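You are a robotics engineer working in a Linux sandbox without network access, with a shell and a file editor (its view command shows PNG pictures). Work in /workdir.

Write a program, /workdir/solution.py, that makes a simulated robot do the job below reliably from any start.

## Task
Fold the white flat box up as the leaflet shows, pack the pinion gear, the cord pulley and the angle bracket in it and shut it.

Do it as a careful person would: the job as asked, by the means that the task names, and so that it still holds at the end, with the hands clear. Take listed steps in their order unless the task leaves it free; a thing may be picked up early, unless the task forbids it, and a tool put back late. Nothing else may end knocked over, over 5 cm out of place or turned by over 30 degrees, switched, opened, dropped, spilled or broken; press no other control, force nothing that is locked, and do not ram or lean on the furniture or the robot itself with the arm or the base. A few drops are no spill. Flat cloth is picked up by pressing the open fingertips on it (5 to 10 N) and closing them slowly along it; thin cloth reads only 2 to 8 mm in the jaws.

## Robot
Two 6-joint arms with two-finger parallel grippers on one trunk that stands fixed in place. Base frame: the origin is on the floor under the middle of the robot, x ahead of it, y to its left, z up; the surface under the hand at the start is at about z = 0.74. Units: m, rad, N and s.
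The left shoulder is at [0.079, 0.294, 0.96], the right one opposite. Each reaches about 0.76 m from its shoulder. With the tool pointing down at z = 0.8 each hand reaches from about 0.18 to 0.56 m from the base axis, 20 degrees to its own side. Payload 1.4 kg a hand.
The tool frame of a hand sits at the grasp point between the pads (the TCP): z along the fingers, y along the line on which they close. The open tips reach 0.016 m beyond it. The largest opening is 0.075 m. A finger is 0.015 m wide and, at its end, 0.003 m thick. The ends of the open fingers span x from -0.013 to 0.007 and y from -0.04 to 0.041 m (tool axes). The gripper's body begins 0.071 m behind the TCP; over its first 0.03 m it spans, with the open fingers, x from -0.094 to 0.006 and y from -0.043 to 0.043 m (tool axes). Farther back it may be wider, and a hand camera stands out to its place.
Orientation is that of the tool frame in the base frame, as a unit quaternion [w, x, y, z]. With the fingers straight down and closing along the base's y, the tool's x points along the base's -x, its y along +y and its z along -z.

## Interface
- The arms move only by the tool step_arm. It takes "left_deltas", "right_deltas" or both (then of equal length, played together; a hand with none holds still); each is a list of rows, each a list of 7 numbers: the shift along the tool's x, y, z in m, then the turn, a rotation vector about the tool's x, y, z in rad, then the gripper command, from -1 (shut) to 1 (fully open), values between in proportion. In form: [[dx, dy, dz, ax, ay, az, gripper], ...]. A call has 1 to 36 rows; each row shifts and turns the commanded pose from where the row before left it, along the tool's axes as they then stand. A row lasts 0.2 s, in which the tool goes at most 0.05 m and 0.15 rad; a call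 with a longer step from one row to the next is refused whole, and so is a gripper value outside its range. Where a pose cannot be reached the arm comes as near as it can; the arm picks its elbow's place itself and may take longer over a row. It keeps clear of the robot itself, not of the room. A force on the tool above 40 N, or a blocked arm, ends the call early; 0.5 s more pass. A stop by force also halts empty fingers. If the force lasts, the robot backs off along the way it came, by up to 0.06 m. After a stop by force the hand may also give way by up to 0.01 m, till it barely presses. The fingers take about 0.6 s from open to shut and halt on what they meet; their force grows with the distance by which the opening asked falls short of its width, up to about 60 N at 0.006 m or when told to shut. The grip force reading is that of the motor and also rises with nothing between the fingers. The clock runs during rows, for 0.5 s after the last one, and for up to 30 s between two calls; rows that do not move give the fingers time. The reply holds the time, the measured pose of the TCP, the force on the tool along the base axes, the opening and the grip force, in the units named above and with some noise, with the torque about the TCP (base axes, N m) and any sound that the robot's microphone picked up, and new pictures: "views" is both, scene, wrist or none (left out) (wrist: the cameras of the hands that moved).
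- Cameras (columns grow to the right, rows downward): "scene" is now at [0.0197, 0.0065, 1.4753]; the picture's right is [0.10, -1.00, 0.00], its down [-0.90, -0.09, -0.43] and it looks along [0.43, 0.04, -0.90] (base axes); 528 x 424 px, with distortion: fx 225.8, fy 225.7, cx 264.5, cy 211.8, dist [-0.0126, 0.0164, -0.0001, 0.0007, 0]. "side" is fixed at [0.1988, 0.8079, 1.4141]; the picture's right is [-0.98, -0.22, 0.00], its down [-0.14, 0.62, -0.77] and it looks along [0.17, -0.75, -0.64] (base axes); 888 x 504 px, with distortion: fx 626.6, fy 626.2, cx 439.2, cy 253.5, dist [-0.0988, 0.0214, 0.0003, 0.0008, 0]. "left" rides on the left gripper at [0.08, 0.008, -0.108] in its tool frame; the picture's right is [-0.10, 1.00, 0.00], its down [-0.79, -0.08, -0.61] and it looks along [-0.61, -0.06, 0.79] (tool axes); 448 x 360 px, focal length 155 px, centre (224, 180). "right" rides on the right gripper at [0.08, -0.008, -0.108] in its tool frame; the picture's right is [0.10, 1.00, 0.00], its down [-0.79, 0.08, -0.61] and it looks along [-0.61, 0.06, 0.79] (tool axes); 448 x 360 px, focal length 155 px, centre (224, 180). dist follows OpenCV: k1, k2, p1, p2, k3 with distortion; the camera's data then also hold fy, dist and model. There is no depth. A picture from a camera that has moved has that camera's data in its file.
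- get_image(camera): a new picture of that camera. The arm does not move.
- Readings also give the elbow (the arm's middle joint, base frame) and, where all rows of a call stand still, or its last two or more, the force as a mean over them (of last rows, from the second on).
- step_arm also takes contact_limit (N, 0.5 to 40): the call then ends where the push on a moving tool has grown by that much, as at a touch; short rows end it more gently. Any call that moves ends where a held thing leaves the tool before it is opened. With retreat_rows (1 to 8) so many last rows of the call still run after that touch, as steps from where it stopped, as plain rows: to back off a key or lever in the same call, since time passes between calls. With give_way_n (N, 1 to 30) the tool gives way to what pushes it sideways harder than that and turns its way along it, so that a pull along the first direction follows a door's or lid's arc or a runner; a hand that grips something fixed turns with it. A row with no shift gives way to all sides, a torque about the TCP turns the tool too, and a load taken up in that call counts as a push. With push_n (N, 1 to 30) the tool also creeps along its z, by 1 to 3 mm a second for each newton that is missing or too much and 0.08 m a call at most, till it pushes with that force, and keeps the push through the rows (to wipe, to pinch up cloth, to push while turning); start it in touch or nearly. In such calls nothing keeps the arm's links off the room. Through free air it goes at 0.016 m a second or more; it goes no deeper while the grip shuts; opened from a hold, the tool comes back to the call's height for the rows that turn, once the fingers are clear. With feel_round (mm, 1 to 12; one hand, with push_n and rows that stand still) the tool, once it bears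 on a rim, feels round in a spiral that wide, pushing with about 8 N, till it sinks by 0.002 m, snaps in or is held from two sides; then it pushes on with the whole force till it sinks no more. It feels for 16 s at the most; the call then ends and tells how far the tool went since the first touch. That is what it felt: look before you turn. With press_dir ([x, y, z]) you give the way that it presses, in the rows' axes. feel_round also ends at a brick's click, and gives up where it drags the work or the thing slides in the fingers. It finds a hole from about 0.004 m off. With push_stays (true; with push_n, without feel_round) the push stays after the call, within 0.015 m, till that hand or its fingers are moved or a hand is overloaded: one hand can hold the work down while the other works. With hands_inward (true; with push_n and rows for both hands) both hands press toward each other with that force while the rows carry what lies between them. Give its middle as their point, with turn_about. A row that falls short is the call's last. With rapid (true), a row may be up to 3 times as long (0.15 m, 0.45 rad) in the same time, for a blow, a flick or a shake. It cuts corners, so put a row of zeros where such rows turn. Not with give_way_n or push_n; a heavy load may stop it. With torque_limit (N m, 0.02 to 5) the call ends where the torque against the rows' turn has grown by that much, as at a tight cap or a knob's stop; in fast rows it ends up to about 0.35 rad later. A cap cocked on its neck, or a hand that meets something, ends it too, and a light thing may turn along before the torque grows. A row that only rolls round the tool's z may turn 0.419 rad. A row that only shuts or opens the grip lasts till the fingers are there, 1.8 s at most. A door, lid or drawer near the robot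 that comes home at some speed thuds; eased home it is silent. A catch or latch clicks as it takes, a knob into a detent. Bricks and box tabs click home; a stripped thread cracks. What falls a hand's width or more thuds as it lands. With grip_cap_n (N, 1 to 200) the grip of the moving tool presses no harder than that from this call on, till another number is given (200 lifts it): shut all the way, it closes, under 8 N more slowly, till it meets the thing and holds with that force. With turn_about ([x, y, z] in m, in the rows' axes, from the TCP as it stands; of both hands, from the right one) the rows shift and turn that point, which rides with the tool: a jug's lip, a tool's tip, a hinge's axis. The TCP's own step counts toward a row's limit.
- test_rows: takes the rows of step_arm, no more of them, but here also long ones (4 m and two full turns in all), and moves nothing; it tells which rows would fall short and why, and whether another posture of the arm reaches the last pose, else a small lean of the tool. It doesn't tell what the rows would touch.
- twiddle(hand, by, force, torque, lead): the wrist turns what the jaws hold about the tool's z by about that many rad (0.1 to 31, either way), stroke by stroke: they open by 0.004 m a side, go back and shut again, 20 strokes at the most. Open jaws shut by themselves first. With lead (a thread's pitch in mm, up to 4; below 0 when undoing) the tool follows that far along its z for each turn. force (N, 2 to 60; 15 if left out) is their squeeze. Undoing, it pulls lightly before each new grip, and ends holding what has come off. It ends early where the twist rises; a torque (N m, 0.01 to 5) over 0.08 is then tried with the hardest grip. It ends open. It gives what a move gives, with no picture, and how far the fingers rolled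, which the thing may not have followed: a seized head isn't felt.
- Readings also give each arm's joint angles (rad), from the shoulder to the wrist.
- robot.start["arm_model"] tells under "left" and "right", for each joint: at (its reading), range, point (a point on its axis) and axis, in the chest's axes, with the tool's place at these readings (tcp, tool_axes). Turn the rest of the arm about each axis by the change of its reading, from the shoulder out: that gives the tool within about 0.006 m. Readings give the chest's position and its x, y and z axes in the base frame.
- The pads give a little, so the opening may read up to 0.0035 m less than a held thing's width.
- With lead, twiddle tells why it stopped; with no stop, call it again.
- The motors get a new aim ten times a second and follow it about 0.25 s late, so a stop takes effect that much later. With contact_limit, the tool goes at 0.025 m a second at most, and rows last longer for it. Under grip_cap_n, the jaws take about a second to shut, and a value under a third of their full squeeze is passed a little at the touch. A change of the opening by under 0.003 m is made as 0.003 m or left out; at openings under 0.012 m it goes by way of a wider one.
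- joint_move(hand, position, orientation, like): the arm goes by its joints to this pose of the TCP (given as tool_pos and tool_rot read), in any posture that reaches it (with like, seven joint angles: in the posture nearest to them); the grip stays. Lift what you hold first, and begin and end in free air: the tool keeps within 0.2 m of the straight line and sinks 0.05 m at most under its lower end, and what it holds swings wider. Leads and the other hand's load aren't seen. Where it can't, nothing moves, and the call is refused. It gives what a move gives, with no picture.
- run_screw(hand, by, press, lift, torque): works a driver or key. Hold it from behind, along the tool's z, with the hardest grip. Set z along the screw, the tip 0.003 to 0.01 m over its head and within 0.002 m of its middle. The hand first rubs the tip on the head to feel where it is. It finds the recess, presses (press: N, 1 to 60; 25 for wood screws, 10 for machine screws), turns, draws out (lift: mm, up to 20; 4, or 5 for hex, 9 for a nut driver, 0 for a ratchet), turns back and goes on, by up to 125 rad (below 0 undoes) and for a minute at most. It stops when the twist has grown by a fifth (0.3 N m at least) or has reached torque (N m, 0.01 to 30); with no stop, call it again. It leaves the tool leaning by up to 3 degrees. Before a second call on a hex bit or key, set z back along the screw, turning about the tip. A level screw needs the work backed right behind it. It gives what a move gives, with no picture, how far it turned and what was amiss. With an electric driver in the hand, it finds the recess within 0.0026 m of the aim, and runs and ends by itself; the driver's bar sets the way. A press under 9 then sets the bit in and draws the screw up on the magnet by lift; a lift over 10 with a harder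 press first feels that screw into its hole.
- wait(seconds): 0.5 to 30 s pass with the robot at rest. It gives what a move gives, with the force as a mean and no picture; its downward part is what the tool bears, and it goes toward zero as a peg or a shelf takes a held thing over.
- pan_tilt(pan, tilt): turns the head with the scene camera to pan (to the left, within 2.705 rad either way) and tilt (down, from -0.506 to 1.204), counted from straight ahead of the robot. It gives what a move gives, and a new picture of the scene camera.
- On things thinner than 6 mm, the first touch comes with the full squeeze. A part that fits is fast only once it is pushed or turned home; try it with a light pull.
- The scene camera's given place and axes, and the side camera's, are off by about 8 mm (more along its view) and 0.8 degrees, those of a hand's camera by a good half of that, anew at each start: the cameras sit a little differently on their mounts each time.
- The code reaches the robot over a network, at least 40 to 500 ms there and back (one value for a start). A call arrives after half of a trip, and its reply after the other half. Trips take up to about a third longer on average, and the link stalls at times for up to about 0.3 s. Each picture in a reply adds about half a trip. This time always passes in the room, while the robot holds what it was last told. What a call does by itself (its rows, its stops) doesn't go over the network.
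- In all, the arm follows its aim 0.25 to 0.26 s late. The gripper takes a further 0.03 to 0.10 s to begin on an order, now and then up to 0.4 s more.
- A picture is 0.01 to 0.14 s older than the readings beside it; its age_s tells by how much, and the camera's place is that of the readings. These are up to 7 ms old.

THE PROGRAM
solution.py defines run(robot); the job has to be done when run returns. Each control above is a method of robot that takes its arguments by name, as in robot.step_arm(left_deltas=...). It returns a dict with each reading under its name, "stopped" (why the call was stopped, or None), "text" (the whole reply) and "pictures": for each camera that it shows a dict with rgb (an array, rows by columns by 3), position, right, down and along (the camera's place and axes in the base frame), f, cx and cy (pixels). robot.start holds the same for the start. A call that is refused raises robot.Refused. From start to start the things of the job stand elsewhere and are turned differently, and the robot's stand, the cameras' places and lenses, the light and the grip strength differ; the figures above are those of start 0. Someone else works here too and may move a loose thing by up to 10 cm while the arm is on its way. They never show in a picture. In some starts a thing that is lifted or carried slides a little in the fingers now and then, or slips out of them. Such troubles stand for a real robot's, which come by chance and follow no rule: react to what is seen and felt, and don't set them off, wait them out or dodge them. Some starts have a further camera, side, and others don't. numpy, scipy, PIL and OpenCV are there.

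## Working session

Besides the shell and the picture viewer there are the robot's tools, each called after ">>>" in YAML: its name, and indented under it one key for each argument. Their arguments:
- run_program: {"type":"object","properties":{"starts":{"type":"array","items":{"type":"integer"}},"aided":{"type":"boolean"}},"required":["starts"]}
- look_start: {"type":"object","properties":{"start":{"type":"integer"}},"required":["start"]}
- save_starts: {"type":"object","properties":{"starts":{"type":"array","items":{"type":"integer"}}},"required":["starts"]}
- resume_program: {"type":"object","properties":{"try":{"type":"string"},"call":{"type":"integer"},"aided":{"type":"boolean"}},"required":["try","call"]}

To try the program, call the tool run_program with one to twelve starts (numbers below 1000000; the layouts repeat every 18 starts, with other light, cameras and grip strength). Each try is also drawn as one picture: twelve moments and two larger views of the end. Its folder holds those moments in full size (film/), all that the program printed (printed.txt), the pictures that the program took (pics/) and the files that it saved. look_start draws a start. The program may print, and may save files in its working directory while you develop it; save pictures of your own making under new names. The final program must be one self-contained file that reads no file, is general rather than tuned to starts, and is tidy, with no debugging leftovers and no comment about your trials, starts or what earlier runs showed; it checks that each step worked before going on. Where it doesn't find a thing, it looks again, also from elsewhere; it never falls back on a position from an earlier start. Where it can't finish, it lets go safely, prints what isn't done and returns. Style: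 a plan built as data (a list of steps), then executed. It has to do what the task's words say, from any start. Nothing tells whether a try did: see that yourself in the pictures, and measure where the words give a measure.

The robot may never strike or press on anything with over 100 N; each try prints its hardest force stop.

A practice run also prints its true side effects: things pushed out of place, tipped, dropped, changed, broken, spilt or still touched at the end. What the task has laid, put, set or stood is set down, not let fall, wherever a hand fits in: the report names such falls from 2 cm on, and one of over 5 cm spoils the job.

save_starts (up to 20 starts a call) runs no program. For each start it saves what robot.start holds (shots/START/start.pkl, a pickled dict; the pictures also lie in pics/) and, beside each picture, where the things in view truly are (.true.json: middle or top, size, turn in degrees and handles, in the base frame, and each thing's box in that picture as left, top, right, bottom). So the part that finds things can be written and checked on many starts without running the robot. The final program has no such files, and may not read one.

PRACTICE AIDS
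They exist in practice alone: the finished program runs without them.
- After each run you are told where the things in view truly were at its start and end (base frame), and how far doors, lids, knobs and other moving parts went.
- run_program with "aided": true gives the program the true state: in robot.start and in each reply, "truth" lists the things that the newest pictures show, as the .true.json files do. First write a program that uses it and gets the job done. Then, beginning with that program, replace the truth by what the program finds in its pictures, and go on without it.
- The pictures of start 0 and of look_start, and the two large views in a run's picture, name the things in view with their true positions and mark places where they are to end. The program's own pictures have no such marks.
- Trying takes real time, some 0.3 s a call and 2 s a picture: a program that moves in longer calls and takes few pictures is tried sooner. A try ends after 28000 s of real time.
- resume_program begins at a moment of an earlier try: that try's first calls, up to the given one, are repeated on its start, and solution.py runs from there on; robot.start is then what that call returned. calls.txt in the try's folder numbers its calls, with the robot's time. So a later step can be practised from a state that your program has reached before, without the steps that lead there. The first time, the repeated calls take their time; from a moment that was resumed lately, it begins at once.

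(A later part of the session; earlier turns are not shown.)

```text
truly, parts that move: white flat box left front ear turns from 90 (shut) to 0 (open) degrees: 0 at the start, 0 to 0 on the way, 0 at the end; white flat box left back ear turns from 90 (shut) to 0 (open) degrees: 0 at the start, 0 to 0 on the way, 0 at the end; white flat box left lid wing turns from 90 (shut) to 0 (open) degrees: 0 at the start, 0 to 0 on the way, 0 at the end; white flat box left side turns from 90 (shut) to 0 (open) degrees: 0 at the start, 0 to 0 on the way, 0 at the end; white flat box inner wall turns from 90 (shut) to 0 (open) degrees: 0 at the start, 0 to 0 on the way, 0 at the end; white flat box wall top turns from 90 (shut) to 0 (open) degrees: -0 at the start, -0 to -0 on the way, -0 at the end; white flat box front wall turns from 90 (shut) to 0 (open) degrees: -0 at the start, -0 to -0 on the way, -0 at the end; white flat box lid turns from 90 (shut) to 0 (open) degrees: -0 at the start, -0 to -0 on the way, -0 at the end
[17] Could not learn the arms' errors: the pictures of the blank do not agree
[36] Could not learn the arms' errors: the pictures of the blank do not agree
[55] Could not learn the arms' errors: the pictures of the blank do not agree
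[55] Not done: learn the arms' errors; set the pinion gear aside; set the cord pulley aside; set the angle bracket aside; bring the box before the robot; refine the arms' errors; stand the right side up; stand the left side up; turn the right ears in; turn the left ears in; crease the front wall's top; crease the front wall's foot; roll the front over the ears; press the tabs into their slots; pack the pinion gear; pack the cord pulley; pack the angle bracket; see that all parts are in the box; raise the back; fold the lid's right wing in; fold the lid's left wing in; fold the lid's flap in; shut the lid.

start 29: the program ran to its end; ended at 805 s after 369 calls; force stops 2, the hardest at 40 N; side effects: none; picture: runs/074_start29/film.png
truly, at the start (base frame, m): white flat box middle [0.366, 0.115, 0.741], turned -93.0 degrees; pinion gear middle [0.287, 0.308, 0.751], turned -7.0 degrees; white flat box inside top [0.368, 0.115, 0.743], turned -93.0 degrees; cord pulley middle [0.269, -0.054, 0.75], turned -51.0 degrees; angle bracket middle [0.289, -0.119, 0.751], turned 85.0 degrees; white flat box left front ear middle [0.29, 0.224, 0.741], turned to 0.0 degrees (shut 90.0, open 0.0); white flat box right front ear middle [0.279, 0.014, 0.741], turned to 0.0 degrees (shut 90.0, open 0.0); white flat box left side middle [0.372, 0.22, 0.741], turned to 0.0 degrees (shut 90.0, open 0.0); white flat box right side middle [0.361, 0.01, 0.741], turned to 0.0 degrees (shut 90.0, open 0.0); white flat box front wall middle [0.285, 0.119, 0.741], turned to -0.0 degrees (shut 90.0, open 0.0); white flat box wall top middle [0.263, 0.12, 0.741], turned to -0.0 degrees (shut 90.0, open 0.0); white flat box inner wall middle [0.242, 0.121,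 0.741], turned to 0.0 degrees (shut 90.0, open 0.0); white flat box left back ear middle [0.452, 0.215, 0.741], turned to 0.0 degrees (shut 90.0, open 0.0); white flat box right back ear middle [0.441, 0.006, 0.741], turned to 0.0 degrees (shut 90.0, open 0.0); white flat box back wall middle [0.447, 0.111, 0.741], turned to -0.0 degrees (shut 90.0, open 0.0); white flat box left lid wing middle [0.531, 0.202, 0.741], turned to 0.0 degrees (shut 90.0, open 0.0)
truly, at the end (base frame, m): white flat box middle [0.375, -0.065, 0.741], turned -5.0 degrees; pinion gear middle [0.324, -0.047, 0.754], turned -11.0 degrees; white flat box inside top [0.375, -0.063, 0.743], turned -5.0 degrees; cord pulley middle [0.366, -0.023, 0.753], turned -98.0 degrees; angle bracket middle [0.414, -0.067, 0.754], turned -8.0 degrees; white flat box wall top middle [0.37, -0.124, 0.779], turned to 85.1 degrees (shut 90.0, open 0.0); white flat box left front ear middle [0.306, -0.118, 0.76], turned to 89.4 degrees (shut 90.0, open 0.0); white flat box front wall middle [0.369, -0.127, 0.76], turned to 89.2 degrees (shut 90.0, open 0.0); white flat box inner wall middle [0.37, -0.12, 0.761], turned to 93.7 degrees (shut 90.0, open 0.0); white flat box right front ear middle [0.433, -0.13, 0.76], turned to 89.4 degrees (shut 90.0, open 0.0); white flat box lid middle [0.382, 0.01, 0.827], turned to 48.4 degrees (shut 90.0, open 0.0); white flat box left lid wing middle [0.299, 0.004, 0.827], turned to 89.6 degrees (shut 90.0, open 0.0); white flat box lid flap middle [0.38, -0.013, 0.891], turned to 49.8 degrees (shut 90.0, open 0.0); white flat box left side middle [0.289, -0.056, 0.76], turned to 88.7 degrees (shut 90.0, open 0.0); white flat box left back ear middle [0.315, 0.002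, 0.76], turned to 85.7 degrees (shut 90.0, open 0.0); white flat box back wall middle [0.382, 0.009, 0.756], turned to 52.1 degrees (shut 90.0, open 0.0)
truly, parts that move: white flat box left front ear turns from 90 (shut) to 0 (open) degrees: 0 at the start, -15.9 to 149.3 on the way, 89.4 at the end; white flat box right front ear turns from 90 (shut) to 0 (open) degrees: 0 at the start, -29.6 to 148.5 on the way, 89.4 at the end; white flat box left side turns from 90 (shut) to 0 (open) degrees: 0 at the start, 0 to 141.5 on the way, 88.7 at the end; white flat box right side turns from 90 (shut) to 0 (open) degrees: 0 at the start, 0 to 146.7 on the way, 88.7 at the end; white flat box front wall turns from 90 (shut) to 0 (open) degrees: -0 at the start, -0 to 90.7 on the way, 89.2 at the end; white flat box wall top turns from 90 (shut) to 0 (open) degrees: -0 at the start, -0 to 98.4 on the way, 85.1 at the end; white flat box inner wall turns from 90 (shut) to 0 (open) degrees: 0 at the start, 0 to 109.9 on the way, 93.7 at the end; white flat box left back ear turns from 90 (shut) to 0 (open) degrees: 0 at the start, -15.9 to 143.9 on the way, 85.7 at the end
[139] Could not turn the right ears in: an arm was stopped in row 5 (left hand): the force on the tool passed its limit at 40 N (the readings are from after the stop); the commanded pose is now the measured one
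[316] Could not shut the lid: the flap does not go in
[340] Could not shut the lid: the lid does not stay just over the front
[364] Could not shut the lid: the lid does not stay just over the front
[364] Not done: shut the lid.

start 32: the program ran to its end; ended at 739 s after 356 calls; force stops 0; side effects: none; picture: runs/074_start32/film.png
truly, at the start (base frame, m): white flat box middle [0.344, -0.122, 0.741], turned -90.0 degrees; pinion gear middle [0.342, 0.173, 0.751], turned -16.0 degrees; white flat box inside top [0.346, -0.122, 0.743], turned -90.0 degrees; cord pulley middle [0.236, -0.298, 0.75], turned -31.0 degrees; angle bracket middle [0.431, -0.3, 0.751], turned 9.0 degrees; white flat box left front ear middle [0.261, -0.017, 0.741], turned to 0.0 degrees (shut 90.0, open 0.0); white flat box left side middle [0.343, -0.017, 0.741], turned to 0.0 degrees (shut 90.0, open 0.0); white flat box front wall middle [0.263, -0.122, 0.741], turned to -0.0 degrees (shut 90.0, open 0.0); white flat box wall top middle [0.241, -0.122, 0.741], turned to -0.0 degrees (shut 90.0, open 0.0); white flat box inner wall middle [0.219, -0.123, 0.741], turned to 0.0 degrees (shut 90.0, open 0.0); white flat box left back ear middle [0.424, -0.017, 0.741], turned to 0.0 degrees (shut 90.0, open 0.0); white flat box right side middle [0.344, -0.227, 0.741], turned to 0.0 degrees (shut 90.0, open 0.0); white flat box right back ear middle [0.425, -0.226, 0.741], turned to 0.0 degrees (shut 90.0, open 0.0); white flat box right front ear middle [0.263, -0.227, 0.741], turned to 0.0 degrees (shut 90.0, open 0.0); white flat box back wall middle [0.425, -0.121, 0.741], turned to -0.0 degrees (shut 90.0, open 0.0); white flat box left lid wing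 middle [0.503, -0.025, 0.741], turned to 0.0 degrees (shut 90.0, open 0.0)
truly, at the end (base frame, m): white flat box middle [0.379, -0.019, 0.741], turned -1.0 degrees; pinion gear middle [0.329, -0.009, 0.754], turned -2.0 degrees; white flat box inside top [0.379, -0.018, 0.743], turned -1.0 degrees; cord pulley middle [0.369, 0.023, 0.753], turned -33.0 degrees; angle bracket middle [0.418, -0.016, 0.754], turned -2.0 degrees; white flat box wall top middle [0.379, -0.079, 0.779], turned to 83.7 degrees (shut 90.0, open 0.0); white flat box left front ear middle [0.315, -0.078, 0.76], turned to 89.5 degrees (shut 90.0, open 0.0); white flat box front wall middle [0.379, -0.082, 0.76], turned to 89.2 degrees (shut 90.0, open 0.0); white flat box inner wall middle [0.379, -0.075, 0.761], turned to 95.2 degrees (shut 90.0, open 0.0); white flat box lid flap middle [0.379, -0.07, 0.758], turned to 82.5 degrees (shut 90.0, open 0.0); white flat box left back ear middle [0.315, 0.041, 0.76], turned to 89.6 degrees (shut 90.0, open 0.0); white flat box right front ear middle [0.442, -0.079, 0.76], turned to 89.5 degrees (shut 90.0, open 0.0); white flat box back wall middle [0.38, 0.045, 0.76], turned to 86.3 degrees (shut 90.0, open 0.0); white flat box left side middle [0.293, -0.018, 0.76], turned to 89.8 degrees (shut 90.0, open 0.0); white flat box left lid wing middle [0.298, -0.013, 0.762], turned to 91.4 degrees (shut 90.0, open 0.0); white flat box lid middle [0.379, -0.012, 0.776], turned to 96.5 degrees (shut 90.0, open 0.0)
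truly, parts that move: white flat box left front ear turns from 90 (shut) to 0 (open) degrees: 0 at the start, -21.3 to 149.5 on the way, 89.5 at the end; white flat box left side turns from 90 (shut) to 0 (open) degrees: 0 at the start, 0 to 143.4 on the way, 89.8 at the end; white flat box front wall turns from 90 (shut) to 0 (open) degrees: -0 at the start, -0.1 to 90.8 on the way, 89.2 at the end; white flat box wall top turns from 90 (shut) to 0 (open) degrees: -0 at the start, -0 to 98.3 on the way, 83.7 at the end; white flat box inner wall turns from 90 (shut) to 0 (open) degrees: 0 at the start, 0 to 111.1 on the way, 95.2 at the end; white flat box left back ear turns from 90 (shut) to 0 (open) degrees: 0 at the start, -21.3 to 141.8 on the way, 89.6 at the end; white flat box right side turns from 90 (shut) to 0 (open) degrees: 0 at the start, 0 to 144.2 on the way, 88.6 at the end; white flat box right back ear turns from 90 (shut) to 0 (open) degrees: 0 at the start, -23.5 to 138.8 on the way, 89.2 at the end
[301] Could not shut the lid: the box is not as it should be
[325] Could not shut the lid: the lid does not stay just over the front
[355] The box is folded, packed and shut.

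start 33: the program ran to its end; ended at 691 s after 302 calls; force stops 0; side effects: none; picture: runs/074_start33/film.png
truly, at the start (base frame, m): white flat box middle [0.294, -0.026, 0.741], turned -86.0 degrees; pinion gear middle [0.369, 0.164, 0.751], turned -37.0 degrees; white flat box inside top [0.296, -0.026, 0.743], turned -86.0 degrees; cord pulley middle [0.476, -0.221, 0.75], turned -119.0 degrees; angle bracket middle [0.303, -0.24, 0.751], turned -3.0 degrees; white flat box left side middle [0.287, 0.079, 0.741], turned to 0.0 degrees (shut 90.0, open 0.0); white flat box left back ear middle [0.367, 0.084, 0.741], turned to 0.0 degrees (shut 90.0, open 0.0); white flat box right side middle [0.302, -0.131, 0.741], turned to 0.0 degrees (shut 90.0, open 0.0); white flat box right back ear middle [0.382, -0.125, 0.741], turned to 0.0 degrees (shut 90.0, open 0.0); white flat box back wall middle [0.376, -0.02, 0.741], turned to -0.0 degrees (shut 90.0, open 0.0); white flat box left lid wing middle [0.447, 0.08, 0.741], turned to 0.0 degrees (shut 90.0, open 0.0); white flat box left front ear middle [0.205, 0.073, 0.741], turned to 0.0 degrees (shut 90.0, open 0.0); white flat box right front ear middle [0.22, -0.136, 0.741], turned to 0.0 degrees (shut 90.0, open 0.0); white flat box right lid wing middle [0.46, -0.11, 0.741], turned to 0.0 degrees (shut 90.0, open 0.0); white flat box lid middle [0.451, -0.015, 0.741], turned to -0.0 degrees (shut 90.0, open 0.0); white flat box front wall middle [0.213, -0.031, 0.741], turned to -0.0 degrees (shut 90.0, open 0.0)
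truly, at the end (base frame, m): white flat box middle [0.381, -0.025, 0.741], turned 1.0 degrees; pinion gear middle [0.329, -0.022, 0.754], turned -22.0 degrees; white flat box inside top [0.381, -0.023, 0.743], turned 1.0 degrees; cord pulley middle [0.371, 0.007, 0.753], turned -46.0 degrees; angle bracket middle [0.419, -0.031, 0.754], turned 1.0 degrees; white flat box wall top middle [0.382, -0.084, 0.779], turned to 87.8 degrees (shut 90.0, open 0.0); white flat box left front ear middle [0.318, -0.085, 0.76], turned to 89.5 degrees (shut 90.0, open 0.0); white flat box front wall middle [0.382, -0.088, 0.76], turned to 89.2 degrees (shut 90.0, open 0.0); white flat box inner wall middle [0.382, -0.081, 0.761], turned to 91.5 degrees (shut 90.0, open 0.0); white flat box lid flap middle [0.382, -0.076, 0.758], turned to 81.8 degrees (shut 90.0, open 0.0); white flat box right front ear middle [0.446, -0.083, 0.76], turned to 89.5 degrees (shut 90.0, open 0.0); white flat box left back ear middle [0.314, 0.033, 0.76], turned to 89.2 degrees (shut 90.0, open 0.0); white flat box left side middle [0.294, -0.026, 0.76], turned to 89.8 degrees (shut 90.0, open 0.0); white flat box back wall middle [0.38, 0.039, 0.76], turned to 86.4 degrees (shut 90.0, open 0.0); white flat box left lid wing middle [0.299, -0.021, 0.762], turned to 90.7 degrees (shut 90.0, open 0.0); white flat box lid middle [0.381, -0.017, 0.775], turned to 96.9 degrees (shut 90.0, open 0.0)
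truly, parts that move: white flat box left side turns from 90 (shut) to 0 (open) degrees: 0 at the start, 0 to 144.7 on the way, 89.8 at the end; white flat box left back ear turns from 90 (shut) to 0 (open) degrees: 0 at the start, -24.7 to 145.5 on the way, 89.2 at the end; white flat box right side turns from 90 (shut) to 0 (open) degrees: 0 at the start, 0 to 144.3 on the way, 88.7 at the end; white flat box right back ear turns from 90 (shut) to 0 (open) degrees: 0 at the start, -23.8 to 141.7 on the way, 89.2 at the end; white flat box back wall turns from 90 (shut) to 0 (open) degrees: -0 at the start, -6.4 to 90.8 on the way, 86.4 at the end; white flat box left lid wing turns from 90 (shut) to 0 (open) degrees: 0 at the start, 0 to 152.9 on the way, 90.7 at the end; white flat box left front ear turns from 90 (shut) to 0 (open) degrees: 0 at the start, -24.7 to 148.8 on the way, 89.5 at the end; white flat box right front ear turns from 90 (shut) to 0 (open) degrees: 0 at the start, -23.8 to 149.1 on the way, 89.5 at the end
[301] The box is folded, packed and shut.

start 34: the program ran to its end; ended at 700 s after 337 calls; force stops 0; side effects: none; picture: runs/074_start34/film.png
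truly, at the start (base frame, m): white flat box middle [0.347, 0.117, 0.741], turned -76.0 degrees; pinion gear middle [0.355, 0.315, 0.751], turned -12.0 degrees; white flat box inside top [0.348, 0.117, 0.743], turned -76.0 degrees; cord pulley middle [0.304, -0.167, 0.75], turned -79.0 degrees; angle bracket middle [0.405, -0.086, 0.751], turned -114.0 degrees; white flat box left side middle [0.321, 0.219, 0.741], turned to 0.0 degrees (shut 90.0, open 0.0); white flat box left back ear middle [0.399, 0.238, 0.741], turned to 0.0 degrees (shut 90.0, open 0.0); white flat box back wall middle [0.425, 0.136, 0.741], turned to -0.0 degrees (shut 90.0, open 0.0); white flat box left front ear middle [0.242, 0.199, 0.741], turned to 0.0 degrees (shut 90.0, open 0.0); white flat box front wall middle [0.268, 0.097, 0.741], turned to -0.0 degrees (shut 90.0, open 0.0); white flat box right front ear middle [0.292, -0.005, 0.741], turned to 0.0 degrees (shut 90.0, open 0.0); white flat box wall top middle [0.246, 0.092, 0.741], turned to -0.0 degrees (shut 90.0, open 0.0); white flat box left lid wing middle [0.479, 0.248, 0.741], turned to 0.0 degrees (shut 90.0, open 0.0); white flat box lid middle [0.499, 0.155, 0.741], turned to -0.0 degrees (shut 90.0, open 0.0); white flat box inner wall middle [0.226, 0.087, 0.741], turned to 0.0 degrees (shut 90.0, open 0.0); white flat box right side middle [0.372, 0.015, 0.741], turned to 0.0 degrees (shut 90.0, open 0.0)
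truly, at the end (base frame, m): white flat box middle [0.365, -0.076, 0.741], turned -4.0 degrees; pinion gear middle [0.315, -0.057, 0.754], turned -14.0 degrees; white flat box inside top [0.365, -0.074, 0.743], turned -4.0 degrees; cord pulley middle [0.359, -0.036, 0.753], turned -94.0 degrees; angle bracket middle [0.389, -0.074, 0.754], turned -180.0 degrees; white flat box wall top middle [0.361, -0.135, 0.779], turned to 84.1 degrees (shut 90.0, open 0.0); white flat box left front ear middle [0.297, -0.131, 0.76], turned to 89.4 degrees (shut 90.0, open 0.0); white flat box front wall middle [0.361, -0.139, 0.76], turned to 89.2 degrees (shut 90.0, open 0.0); white flat box inner wall middle [0.362, -0.132, 0.761], turned to 94.7 degrees (shut 90.0, open 0.0); white flat box right front ear middle [0.425, -0.139, 0.76], turned to 89.4 degrees (shut 90.0, open 0.0); white flat box lid flap middle [0.37, 0.0, 0.894], turned to 54.3 degrees (shut 90.0, open 0.0); white flat box left side middle [0.278, -0.07, 0.76], turned to 88.7 degrees (shut 90.0, open 0.0); white flat box lid middle [0.371, 0.01, 0.828], turned to 38.4 degrees (shut 90.0, open 0.0); white flat box left lid wing middle [0.288, 0.002, 0.831], turned to 90.9 degrees (shut 90.0, open 0.0); white flat box right side middle [0.452, -0.081, 0.76], turned to 88.7 degrees (shut 90.0, open 0.0); white flat box right lid wing middle [0.451, -0.008, 0.831], turned to 91.8 degrees (shut 90.0, open 0.0)
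truly, parts that move: white flat box left side turns from 90 (shut) to 0 (open) degrees: 0 at the start, 0 to 143.4 on the way, 88.7 at the end; white flat box left back ear turns from 90 (shut) to 0 (open) degrees: 0 at the start, -21.2 to 144.1 on the way, 86.9 at the end; white flat box back wall turns from 90 (shut) to 0 (open) degrees: -0 at the start, -7 to 90.8 on the way, 64.1 at the end; white flat box left front ear turns from 90 (shut) to 0 (open) degrees: 0 at the start, -21.2 to 148.2 on the way, 89.4 at the end; white flat box front wall turns from 90 (shut) to 0 (open) degrees: -0 at the start, -0 to 90.7 on the way, 89.2 at the end; white flat box right front ear turns from 90 (shut) to 0 (open) degrees: 0 at the start, -31.2 to 148.9 on the way, 89.4 at the end; white flat box wall top turns from 90 (shut) to 0 (open) degrees: -0 at the start, -0 to 98.5 on the way, 84.1 at the end; white flat box left lid wing turns from 90 (shut) to 0 (open) degrees: 0 at the start, 0 to 152.5 on the way, 90.9 at the end
[284] Could not shut the lid: the lid does not stay just over the front
[308] Could not shut the lid: the lid does not stay just over the front
[332] Could not shut the lid: the lid does not stay just over the front
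[332] Not done: shut the lid.

start 19: the program ran to its end; ended at 764 s after 311 calls; force stops 1, the hardest at 40 N; side effects: none; picture: runs/074_start19/film.png
truly, at the start (base frame, m): white flat box middle [0.288, 0.094, 0.741], turned -93.0 degrees; pinion gear middle [0.313, 0.309, 0.751], turned -137.0 degrees; white flat box inside top [0.29, 0.094, 0.743], turned -93.0 degrees; cord pulley middle [0.418, -0.144, 0.75], turned -120.0 degrees; angle bracket middle [0.197, -0.146, 0.751], turned 46.0 degrees; white flat box left back ear middle [0.374, 0.195, 0.741], turned to 0.0 degrees (shut 90.0, open 0.0); white flat box left side middle [0.293, 0.199, 0.741], turned to 0.0 degrees (shut 90.0, open 0.0); white flat box left lid wing middle [0.452, 0.182, 0.741], turned to 0.0 degrees (shut 90.0, open 0.0); white flat box back wall middle [0.369, 0.09, 0.741], turned to -0.0 degrees (shut 90.0, open 0.0); white flat box left front ear middle [0.211, 0.202, 0.741], turned to 0.0 degrees (shut 90.0, open 0.0); white flat box lid middle [0.445, 0.086, 0.741], turned to -0.0 degrees (shut 90.0, open 0.0); white flat box right side middle [0.283, -0.011, 0.741], turned to 0.0 degrees (shut 90.0, open 0.0); white flat box right front ear middle [0.202, -0.007, 0.741], turned to 0.0 degrees (shut 90.0, open 0.0); white flat box right back ear middle [0.364, -0.015, 0.741], turned to 0.0 degrees (shut 90.0, open 0.0); white flat box front wall middle [0.207, 0.098, 0.741], turned to -0.0 degrees (shut 90.0, open 0.0); white flat box lid flap middle [0.517, 0.083, 0.741], turned to 0.0 degrees (shut 90.0, open 0.0)
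truly, at the end (base frame, m): white flat box middle [0.365, -0.018, 0.741], turned 1.0 degrees; pinion gear middle [0.315, -0.019, 0.754], turned -135.0 degrees; white flat box inside top [0.365, -0.017, 0.743], turned 1.0 degrees; cord pulley middle [0.357, 0.008, 0.753], turned -135.0 degrees; angle bracket middle [0.385, -0.028, 0.754], turned -178.0 degrees; white flat box wall top middle [0.366, -0.078, 0.779], turned to 87.3 degrees (shut 90.0, open 0.0); white flat box left front ear middle [0.303, -0.079, 0.76], turned to 89.5 degrees (shut 90.0, open 0.0); white flat box front wall middle [0.366, -0.081, 0.76], turned to 89.2 degrees (shut 90.0, open 0.0); white flat box inner wall middle [0.366, -0.074, 0.761], turned to 91.6 degrees (shut 90.0, open 0.0); white flat box lid flap middle [0.366, -0.069, 0.758], turned to 82.2 degrees (shut 90.0, open 0.0); white flat box right front ear middle [0.43, -0.077, 0.76], turned to 89.5 degrees (shut 90.0, open 0.0); white flat box left back ear middle [0.299, 0.04, 0.76], turned to 89.2 degrees (shut 90.0, open 0.0); white flat box back wall middle [0.364, 0.045, 0.76], turned to 86.3 degrees (shut 90.0, open 0.0); white flat box left side middle [0.279, -0.02, 0.76], turned to 89.8 degrees (shut 90.0, open 0.0); white flat box left lid wing middle [0.283, -0.014, 0.762], turned to 90.9 degrees (shut 90.0, open 0.0); white flat box lid middle [0.365, -0.011, 0.775], turned to 96.9 degrees (shut 90.0, open 0.0)
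truly, parts that move: white flat box left back ear turns from 90 (shut) to 0 (open) degrees: 0 at the start, -28.1 to 143.5 on the way, 89.2 at the end; white flat box left side turns from 90 (shut) to 0 (open) degrees: 0 at the start, 0 to 146.4 on the way, 89.8 at the end; white flat box left lid wing turns from 90 (shut) to 0 (open) degrees: 0 at the start, 0 to 153.2 on the way, 90.9 at the end; white flat box back wall turns from 90 (shut) to 0 (open) degrees: -0 at the start, -5 to 90.8 on the way, 86.3 at the end; white flat box left front ear turns from 90 (shut) to 0 (open) degrees: 0 at the start, -28.2 to 149.4 on the way, 89.5 at the end; white flat box lid turns from 90 (shut) to 0 (open) degrees: -0 at the start, -0.4 to 96.9 on the way, 96.9 at the end; white flat box right side turns from 90 (shut) to 0 (open) degrees: 0 at the start, 0 to 145.6 on the way, 89.8 at the end; white flat box right front ear turns from 90 (shut) to 0 (open) degrees: 0 at the start, -27.3 to 148.9 on the way, 89.5 at the end
[310] The box is folded, packed and shut.

start 23: the program ran to its end; ended at 794 s after 331 calls; force stops 0; side effects: none; picture: runs/074_start23/film.png
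truly, at the start (base frame, m): white flat box middle [0.326, -0.022, 0.741], turned -68.0 degrees; pinion gear middle [0.318, 0.199, 0.751], turned 121.0 degrees; white flat box inside top [0.327, -0.022, 0.743], turned -68.0 degrees; cord pulley middle [0.202, -0.224, 0.75], turned 76.0 degrees; angle bracket middle [0.3, -0.235, 0.751], turned 76.0 degrees; white flat box left side middle [0.286, 0.075, 0.741], turned to 0.0 degrees (shut 90.0, open 0.0); white flat box left front ear middle [0.21, 0.044, 0.741], turned to 0.0 degrees (shut 90.0, open 0.0); white flat box left back ear middle [0.361, 0.105, 0.741], turned to 0.0 degrees (shut 90.0, open 0.0); white flat box front wall middle [0.25, -0.053, 0.741], turned to -0.0 degrees (shut 90.0, open 0.0); white flat box wall top middle [0.23, -0.061, 0.741], turned to -0.0 degrees (shut 90.0, open 0.0); white flat box inner wall middle [0.21, -0.069, 0.741], turned to 0.0 degrees (shut 90.0, open 0.0); white flat box back wall middle [0.401, 0.008, 0.741], turned to -0.0 degrees (shut 90.0, open 0.0); white flat box right front ear middle [0.289, -0.15, 0.741], turned to 0.0 degrees (shut 90.0, open 0.0); white flat box right side middle [0.365, -0.12, 0.741], turned to 0.0 degrees (shut 90.0, open 0.0); white flat box left lid wing middle [0.438, 0.126, 0.741], turned to 0.0 degrees (shut 90.0, open 0.0); white flat box lid middle [0.472, 0.037, 0.741], turned to -0.0 degrees (shut 90.0, open 0.0)
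truly, at the end (base frame, m): white flat box middle [0.377, -0.019, 0.741], turned 2.0 degrees; pinion gear middle [0.326, -0.018, 0.754], turned 136.0 degrees; white flat box inside top [0.377, -0.017, 0.743], turned 2.0 degrees; cord pulley middle [0.365, 0.014, 0.753], turned 62.0 degrees; angle bracket middle [0.412, -0.023, 0.754], turned 0.0 degrees; white flat box wall top middle [0.379, -0.079, 0.779], turned to 87.7 degrees (shut 90.0, open 0.0); white flat box left front ear middle [0.315, -0.08, 0.76], turned to 89.5 degrees (shut 90.0, open 0.0); white flat box front wall middle [0.379, -0.082, 0.76], turned to 89.2 degrees (shut 90.0, open 0.0); white flat box inner wall middle [0.378, -0.075, 0.761], turned to 91.6 degrees (shut 90.0, open 0.0); white flat box lid flap middle [0.378, -0.07, 0.759], turned to 82.2 degrees (shut 90.0, open 0.0); white flat box right front ear middle [0.442, -0.076, 0.76], turned to 89.5 degrees (shut 90.0, open 0.0); white flat box left back ear middle [0.31, 0.038, 0.76], turned to 89.2 degrees (shut 90.0, open 0.0); white flat box back wall middle [0.375, 0.045, 0.76], turned to 86.2 degrees (shut 90.0, open 0.0); white flat box left side middle [0.29, -0.022, 0.76], turned to 89.8 degrees (shut 90.0, open 0.0); white flat box left lid wing middle [0.295, -0.016, 0.762], turned to 90.6 degrees (shut 90.0, open 0.0); white flat box lid middle [0.376, -0.012, 0.776], turned to 96.4 degrees (shut 90.0, open 0.0)
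truly, parts that move: white flat box left side turns from 90 (shut) to 0 (open) degrees: 0 at the start, 0 to 144.5 on the way, 89.8 at the end; white flat box left front ear turns from 90 (shut) to 0 (open) degrees: 0 at the start, -24.3 to 149 on the way, 89.5 at the end; white flat box left back ear turns from 90 (shut) to 0 (open) degrees: 0 at the start, -24.2 to 145.7 on the way, 89.2 at the end; white flat box front wall turns from 90 (shut) to 0 (open) degrees: -0 at the start, -0.1 to 90.7 on the way, 89.2 at the end; white flat box wall top turns from 90 (shut) to 0 (open) degrees: -0 at the start, -0 to 98.7 on the way, 87.7 at the end; white flat box inner wall turns from 90 (shut) to 0 (open) degrees: 0 at the start, -0.7 to 109.6 on the way, 91.6 at the end; white flat box back wall turns from 90 (shut) to 0 (open) degrees: -0 at the start, -4.4 to 90.8 on the way, 86.2 at the end; white flat box right front ear turns from 90 (shut) to 0 (open) degrees: 0 at the start, -23.5 to 148.6 on the way, 89.5 at the end
[330] The box is folded, packed and shut.

start 25: the program ran to its end; ended at 694 s after 327 calls; force stops 0; side effects: none; picture: runs/074_start25/film.png
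truly, at the start (base frame, m): white flat box middle [0.405, -0.035, 0.741], turned -72.0 degrees; pinion gear middle [0.261, 0.198, 0.751], turned 120.0 degrees; white flat box inside top [0.406, -0.035, 0.743], turned -72.0 degrees; cord pulley middle [0.422, -0.251, 0.75], turned -30.0 degrees; angle bracket middle [0.298, -0.209, 0.751], turned -119.0 degrees; white flat box right front ear middle [0.359, -0.161, 0.741], turned to 0.0 degrees (shut 90.0, open 0.0); white flat box left front ear middle [0.294, 0.039, 0.741], turned to 0.0 degrees (shut 90.0, open 0.0); white flat box right side middle [0.437, -0.135, 0.741], turned to 0.0 degrees (shut 90.0, open 0.0); white flat box inner wall middle [0.286, -0.074, 0.741], turned to 0.0 degrees (shut 90.0, open 0.0); white flat box wall top middle [0.307, -0.067, 0.741], turned to -0.0 degrees (shut 90.0, open 0.0); white flat box front wall middle [0.327, -0.061, 0.741], turned to -0.0 degrees (shut 90.0, open 0.0); white flat box left side middle [0.372, 0.065, 0.741], turned to 0.0 degrees (shut 90.0, open 0.0); white flat box left back ear middle [0.449, 0.089, 0.741], turned to 0.0 degrees (shut 90.0, open 0.0); white flat box right back ear middle [0.514, -0.11, 0.741], turned to 0.0 degrees (shut 90.0, open 0.0); white flat box back wall middle [0.482, -0.01, 0.741], turned to -0.0 degrees (shut 90.0, open 0.0); white flat box left lid wing middle [0.527, 0.105, 0.741], turned to 0.0 degrees (shut 90.0, open 0.0)
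truly, at the end (base frame, m): white flat box middle [0.37, -0.037, 0.741], turned -3.0 degrees; pinion gear middle [0.317, -0.033, 0.754], turned 178.0 degrees; white flat box inside top [0.37, -0.035, 0.743], turned -3.0 degrees; cord pulley middle [0.357, -0.004, 0.753], turned -31.0 degrees; angle bracket middle [0.393, -0.044, 0.754], turned 178.0 degrees; white flat box wall top middle [0.367, -0.097, 0.779], turned to 85.9 degrees (shut 90.0, open 0.0); white flat box left front ear middle [0.303, -0.094, 0.76], turned to 89.5 degrees (shut 90.0, open 0.0); white flat box front wall middle [0.367, -0.1, 0.76], turned to 89.2 degrees (shut 90.0, open 0.0); white flat box inner wall middle [0.367, -0.093, 0.761], turned to 93.2 degrees (shut 90.0, open 0.0); white flat box lid flap middle [0.368, -0.088, 0.76], turned to 82.7 degrees (shut 90.0, open 0.0); white flat box right front ear middle [0.431, -0.099, 0.76], turned to 89.5 degrees (shut 90.0, open 0.0); white flat box left back ear middle [0.307, 0.025, 0.76], turned to 89.2 degrees (shut 90.0, open 0.0); white flat box back wall middle [0.373, 0.027, 0.76], turned to 86.2 degrees (shut 90.0, open 0.0); white flat box left side middle [0.283, -0.033, 0.76], turned to 89.7 degrees (shut 90.0, open 0.0); white flat box left lid wing middle [0.289, -0.028, 0.763], turned to 91.1 degrees (shut 90.0, open 0.0); white flat box lid middle [0.37, -0.03, 0.776], turned to 96.1 degrees (shut 90.0, open 0.0)
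truly, parts that move: white flat box right front ear turns from 90 (shut) to 0 (open) degrees: 0 at the start, -35.7 to 148.7 on the way, 89.5 at the end; white flat box left front ear turns from 90 (shut) to 0 (open) degrees: 0 at the start, -21.5 to 150 on the way, 89.5 at the end; white flat box right side turns from 90 (shut) to 0 (open) degrees: 0 at the start, 0 to 148.1 on the way, 88.7 at the end; white flat box inner wall turns from 90 (shut) to 0 (open) degrees: 0 at the start, -2.2 to 110.3 on the way, 93.2 at the end; white flat box wall top turns from 90 (shut) to 0 (open) degrees: -0 at the start, -0 to 98.2 on the way, 85.9 at the end; white flat box front wall turns from 90 (shut) to 0 (open) degrees: -0 at the start, -0.1 to 90.8 on the way, 89.2 at the end; white flat box left side turns from 90 (shut) to 0 (open) degrees: 0 at the start, 0 to 143.5 on the way, 89.7 at the end; white flat box left back ear turns from 90 (shut) to 0 (open) degrees: 0 at the start, -21.5 to 142.1 on the way, 89.2 at the end
[296] Could not shut the lid: the box is not as it should be
[326] The box is folded, packed and shut.

start 27: the program ran to its end; ended at 718 s after 344 calls; force stops 0; side effects: none; picture: runs/074_start27/film.png
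truly, at the start (base frame, m): white flat box middle [0.38, -0.029, 0.741], turned -101.0 degrees; pinion gear middle [0.405, 0.187, 0.751], turned -20.0 degrees; white flat box inside top [0.382, -0.03, 0.743], turned -101.0 degrees; cord pulley middle [0.406, -0.218, 0.75], turned -96.0 degrees; angle bracket middle [0.34, -0.349, 0.751], turned -107.0 degrees; white flat box inner wall middle [0.258, -0.005, 0.741], turned to 0.0 degrees (shut 90.0, open 0.0); white flat box wall top middle [0.279, -0.009, 0.741], turned to -0.0 degrees (shut 90.0, open 0.0); white flat box front wall middle [0.3, -0.013, 0.741], turned to -0.0 degrees (shut 90.0, open 0.0); white flat box left front ear middle [0.32, 0.09, 0.741], turned to 0.0 degrees (shut 90.0, open 0.0); white flat box left side middle [0.401, 0.074, 0.741], turned to 0.0 degrees (shut 90.0, open 0.0); white flat box right front ear middle [0.279, -0.116, 0.741], turned to 0.0 degrees (shut 90.0, open 0.0); white flat box right side middle [0.36, -0.132, 0.741], turned to 0.0 degrees (shut 90.0, open 0.0); white flat box back wall middle [0.46, -0.045, 0.741], turned to -0.0 degrees (shut 90.0, open 0.0); white flat box left back ear middle [0.479, 0.058, 0.741], turned to 0.0 degrees (shut 90.0, open 0.0); white flat box right back ear middle [0.439, -0.148, 0.741], turned to 0.0 degrees (shut 90.0, open 0.0); white flat box lid middle [0.534, -0.06, 0.741], turned to -0.0 degrees (shut 90.0, open 0.0)
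truly, at the end (base frame, m): white flat box middle [0.458, -0.081, 0.741], turned 11.0 degrees; pinion gear middle [0.404, -0.09, 0.754], turned 3.0 degrees; white flat box inside top [0.458, -0.08, 0.743], turned 11.0 degrees; cord pulley middle [0.438, -0.055, 0.753], turned -88.0 degrees; angle bracket middle [0.482, -0.084, 0.754], turned -169.0 degrees; white flat box left front ear middle [0.407, -0.152, 0.76], turned to 89.5 degrees (shut 90.0, open 0.0); white flat box lid flap middle [0.424, 0.097, 0.858], turned to -1.3 degrees (shut 90.0, open 0.0); white flat box left side middle [0.373, -0.098, 0.76], turned to 90.3 degrees (shut 90.0, open 0.0); white flat box wall top middle [0.47, -0.14, 0.779], turned to 85.4 degrees (shut 90.0, open 0.0); white flat box front wall middle [0.47, -0.143, 0.76], turned to 89.2 degrees (shut 90.0, open 0.0); white flat box inner wall middle [0.469, -0.136, 0.761], turned to 93.5 degrees (shut 90.0, open 0.0); white flat box left lid wing middle [0.355, 0.024, 0.818], turned to 91.9 degrees (shut 90.0, open 0.0); white flat box lid middle [0.433, 0.047, 0.807], turned to 2.8 degrees (shut 90.0, open 0.0); white flat box left back ear middle [0.383, -0.034, 0.76], turned to 86.1 degrees (shut 90.0, open 0.0); white flat box right front ear middle [0.533, -0.128, 0.76], turned to 89.4 degrees (shut 90.0, open 0.0); white flat box right lid wing middle [0.515, 0.055, 0.818], turned to 92.1 degrees (shut 90.0, open 0.0)
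truly, parts that move: white flat box inner wall turns from 90 (shut) to 0 (open) degrees: 0 at the start, 0 to 109.7 on the way, 93.5 at the end; white flat box wall top turns from 90 (shut) to 0 (open) degrees: -0 at the start, -0 to 98.3 on the way, 85.4 at the end; white flat box front wall turns from 90 (shut) to 0 (open) degrees: -0 at the start, -0 to 90.7 on the way, 89.2 at the end; white flat box left front ear turns from 90 (shut) to 0 (open) degrees: 0 at the start, -68.5 to 149.5 on the way, 89.5 at the end; white flat box left side turns from 90 (shut) to 0 (open) degrees: 0 at the start, 0 to 157.4 on the way, 90.3 at the end; white flat box right front ear turns from 90 (shut) to 0 (open) degrees: 0 at the start, -27.9 to 149 on the way, 89.4 at the end; white flat box right side turns from 90 (shut) to 0 (open) degrees: 0 at the start, 0 to 146.3 on the way, 88.8 at the end; white flat box back wall turns from 90 (shut) to 0 (open) degrees: -0 at the start, -3.5 to 46.8 on the way, 42.3 at the end
[148] Could not turn the left ears in: the left hand does not have the left front ear
[299] Could not fold the lid's left wing in: the left lid wing stands at 91 degrees
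[319] Could not fold the lid's left wing in: the left lid wing stands at 93 degrees
[339] Could not fold the lid's left wing in: the left lid wing stands at 92 degrees
[339] Not done: fold the lid's left wing in; fold the lid's flap in; shut the lid.

start 35: the program ran to its end; ended at 722 s after 296 calls; force stops 0; side effects: none; picture: runs/074_start35/film.png
truly, at the start (base frame, m): white flat box middle [0.382, -0.129, 0.741], turned -85.0 degrees; pinion gear middle [0.359, 0.118, 0.751], turned 151.0 degrees; white flat box inside top [0.384, -0.129, 0.743], turned -85.0 degrees; cord pulley middle [0.586, -0.293, 0.75], turned -74.0 degrees; angle bracket middle [0.458, -0.314, 0.751], turned -173.0 degrees; white flat box left front ear middle [0.291, -0.033, 0.741], turned to 0.0 degrees (shut 90.0, open 0.0); white flat box left side middle [0.372, -0.025, 0.741], turned to 0.0 degrees (shut 90.0, open 0.0); white flat box right front ear middle [0.311, -0.241, 0.741], turned to 0.0 degrees (shut 90.0, open 0.0); white flat box wall top middle [0.28, -0.139, 0.741], turned to -0.0 degrees (shut 90.0, open 0.0); white flat box front wall middle [0.301, -0.137, 0.741], turned to -0.0 degrees (shut 90.0, open 0.0); white flat box inner wall middle [0.258, -0.141, 0.741], turned to -0.0 degrees (shut 90.0, open 0.0); white flat box right side middle [0.392, -0.234, 0.741], turned to 0.0 degrees (shut 90.0, open 0.0); white flat box left back ear middle [0.452, -0.017, 0.741], turned to 0.0 degrees (shut 90.0, open 0.0); white flat box right back ear middle [0.472, -0.226, 0.741], turned to 0.0 degrees (shut 90.0, open 0.0); white flat box back wall middle [0.463, -0.122, 0.741], turned to -0.0 degrees (shut 90.0, open 0.0); white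 flat box left lid wing middle [0.532, -0.019, 0.741], turned to 0.0 degrees (shut 90.0, open 0.0)
truly, at the end (base frame, m): white flat box middle [0.369, -0.02, 0.741], turned 1.0 degrees; pinion gear middle [0.318, -0.02, 0.754], turned 166.0 degrees; white flat box inside top [0.369, -0.018, 0.743], turned 1.0 degrees; cord pulley middle [0.359, 0.011, 0.753], turned -76.0 degrees; angle bracket middle [0.389, -0.029, 0.754], turned -178.0 degrees; white flat box wall top middle [0.37, -0.079, 0.779], turned to 87.4 degrees (shut 90.0, open 0.0); white flat box left front ear middle [0.306, -0.08, 0.76], turned to 89.4 degrees (shut 90.0, open 0.0); white flat box front wall middle [0.37, -0.082, 0.76], turned to 89.2 degrees (shut 90.0, open 0.0); white flat box inner wall middle [0.37, -0.075, 0.761], turned to 91.5 degrees (shut 90.0, open 0.0); white flat box lid flap middle [0.37, -0.071, 0.759], turned to 82.6 degrees (shut 90.0, open 0.0); white flat box left back ear middle [0.303, 0.039, 0.76], turned to 89.2 degrees (shut 90.0, open 0.0); white flat box back wall middle [0.368, 0.044, 0.76], turned to 86.3 degrees (shut 90.0, open 0.0); white flat box left side middle [0.282, -0.021, 0.76], turned to 89.8 degrees (shut 90.0, open 0.0); white flat box left lid wing middle [0.287, -0.015, 0.762], turned to 91.2 degrees (shut 90.0, open 0.0); white flat box lid middle [0.369, -0.012, 0.776], turned to 96.5 degrees (shut 90.0, open 0.0); white flat box right back ear middle [0.433, 0.041, 0.76], turned to 89.2 degrees (shut 90.0, open 0.0)
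truly, parts that move: white flat box left front ear turns from 90 (shut) to 0 (open) degrees: 0 at the start, -27.7 to 149.6 on the way, 89.4 at the end; white flat box left side turns from 90 (shut) to 0 (open) degrees: 0 at the start, 0 to 145.7 on the way, 89.8 at the end; white flat box right front ear turns from 90 (shut) to 0 (open) degrees: 0 at the start, -22.6 to 148.5 on the way, 89.4 at the end; white flat box wall top turns from 90 (shut) to 0 (open) degrees: -0 at the start, -0 to 98.6 on the way, 87.4 at the end; white flat box front wall turns from 90 (shut) to 0 (open) degrees: -0 at the start, -0.1 to 90.7 on the way, 89.2 at the end; white flat box inner wall turns from 90 (shut) to 0 (open) degrees: -0 at the start, -0 to 109.6 on the way, 91.5 at the end; white flat box right side turns from 90 (shut) to 0 (open) degrees: 0 at the start, 0 to 143.9 on the way, 88.7 at the end; white flat box left back ear turns from 90 (shut) to 0 (open) degrees: 0 at the start, -27.6 to 148.2 on the way, 89.2 at the end
[295] The box is folded, packed and shut.
```

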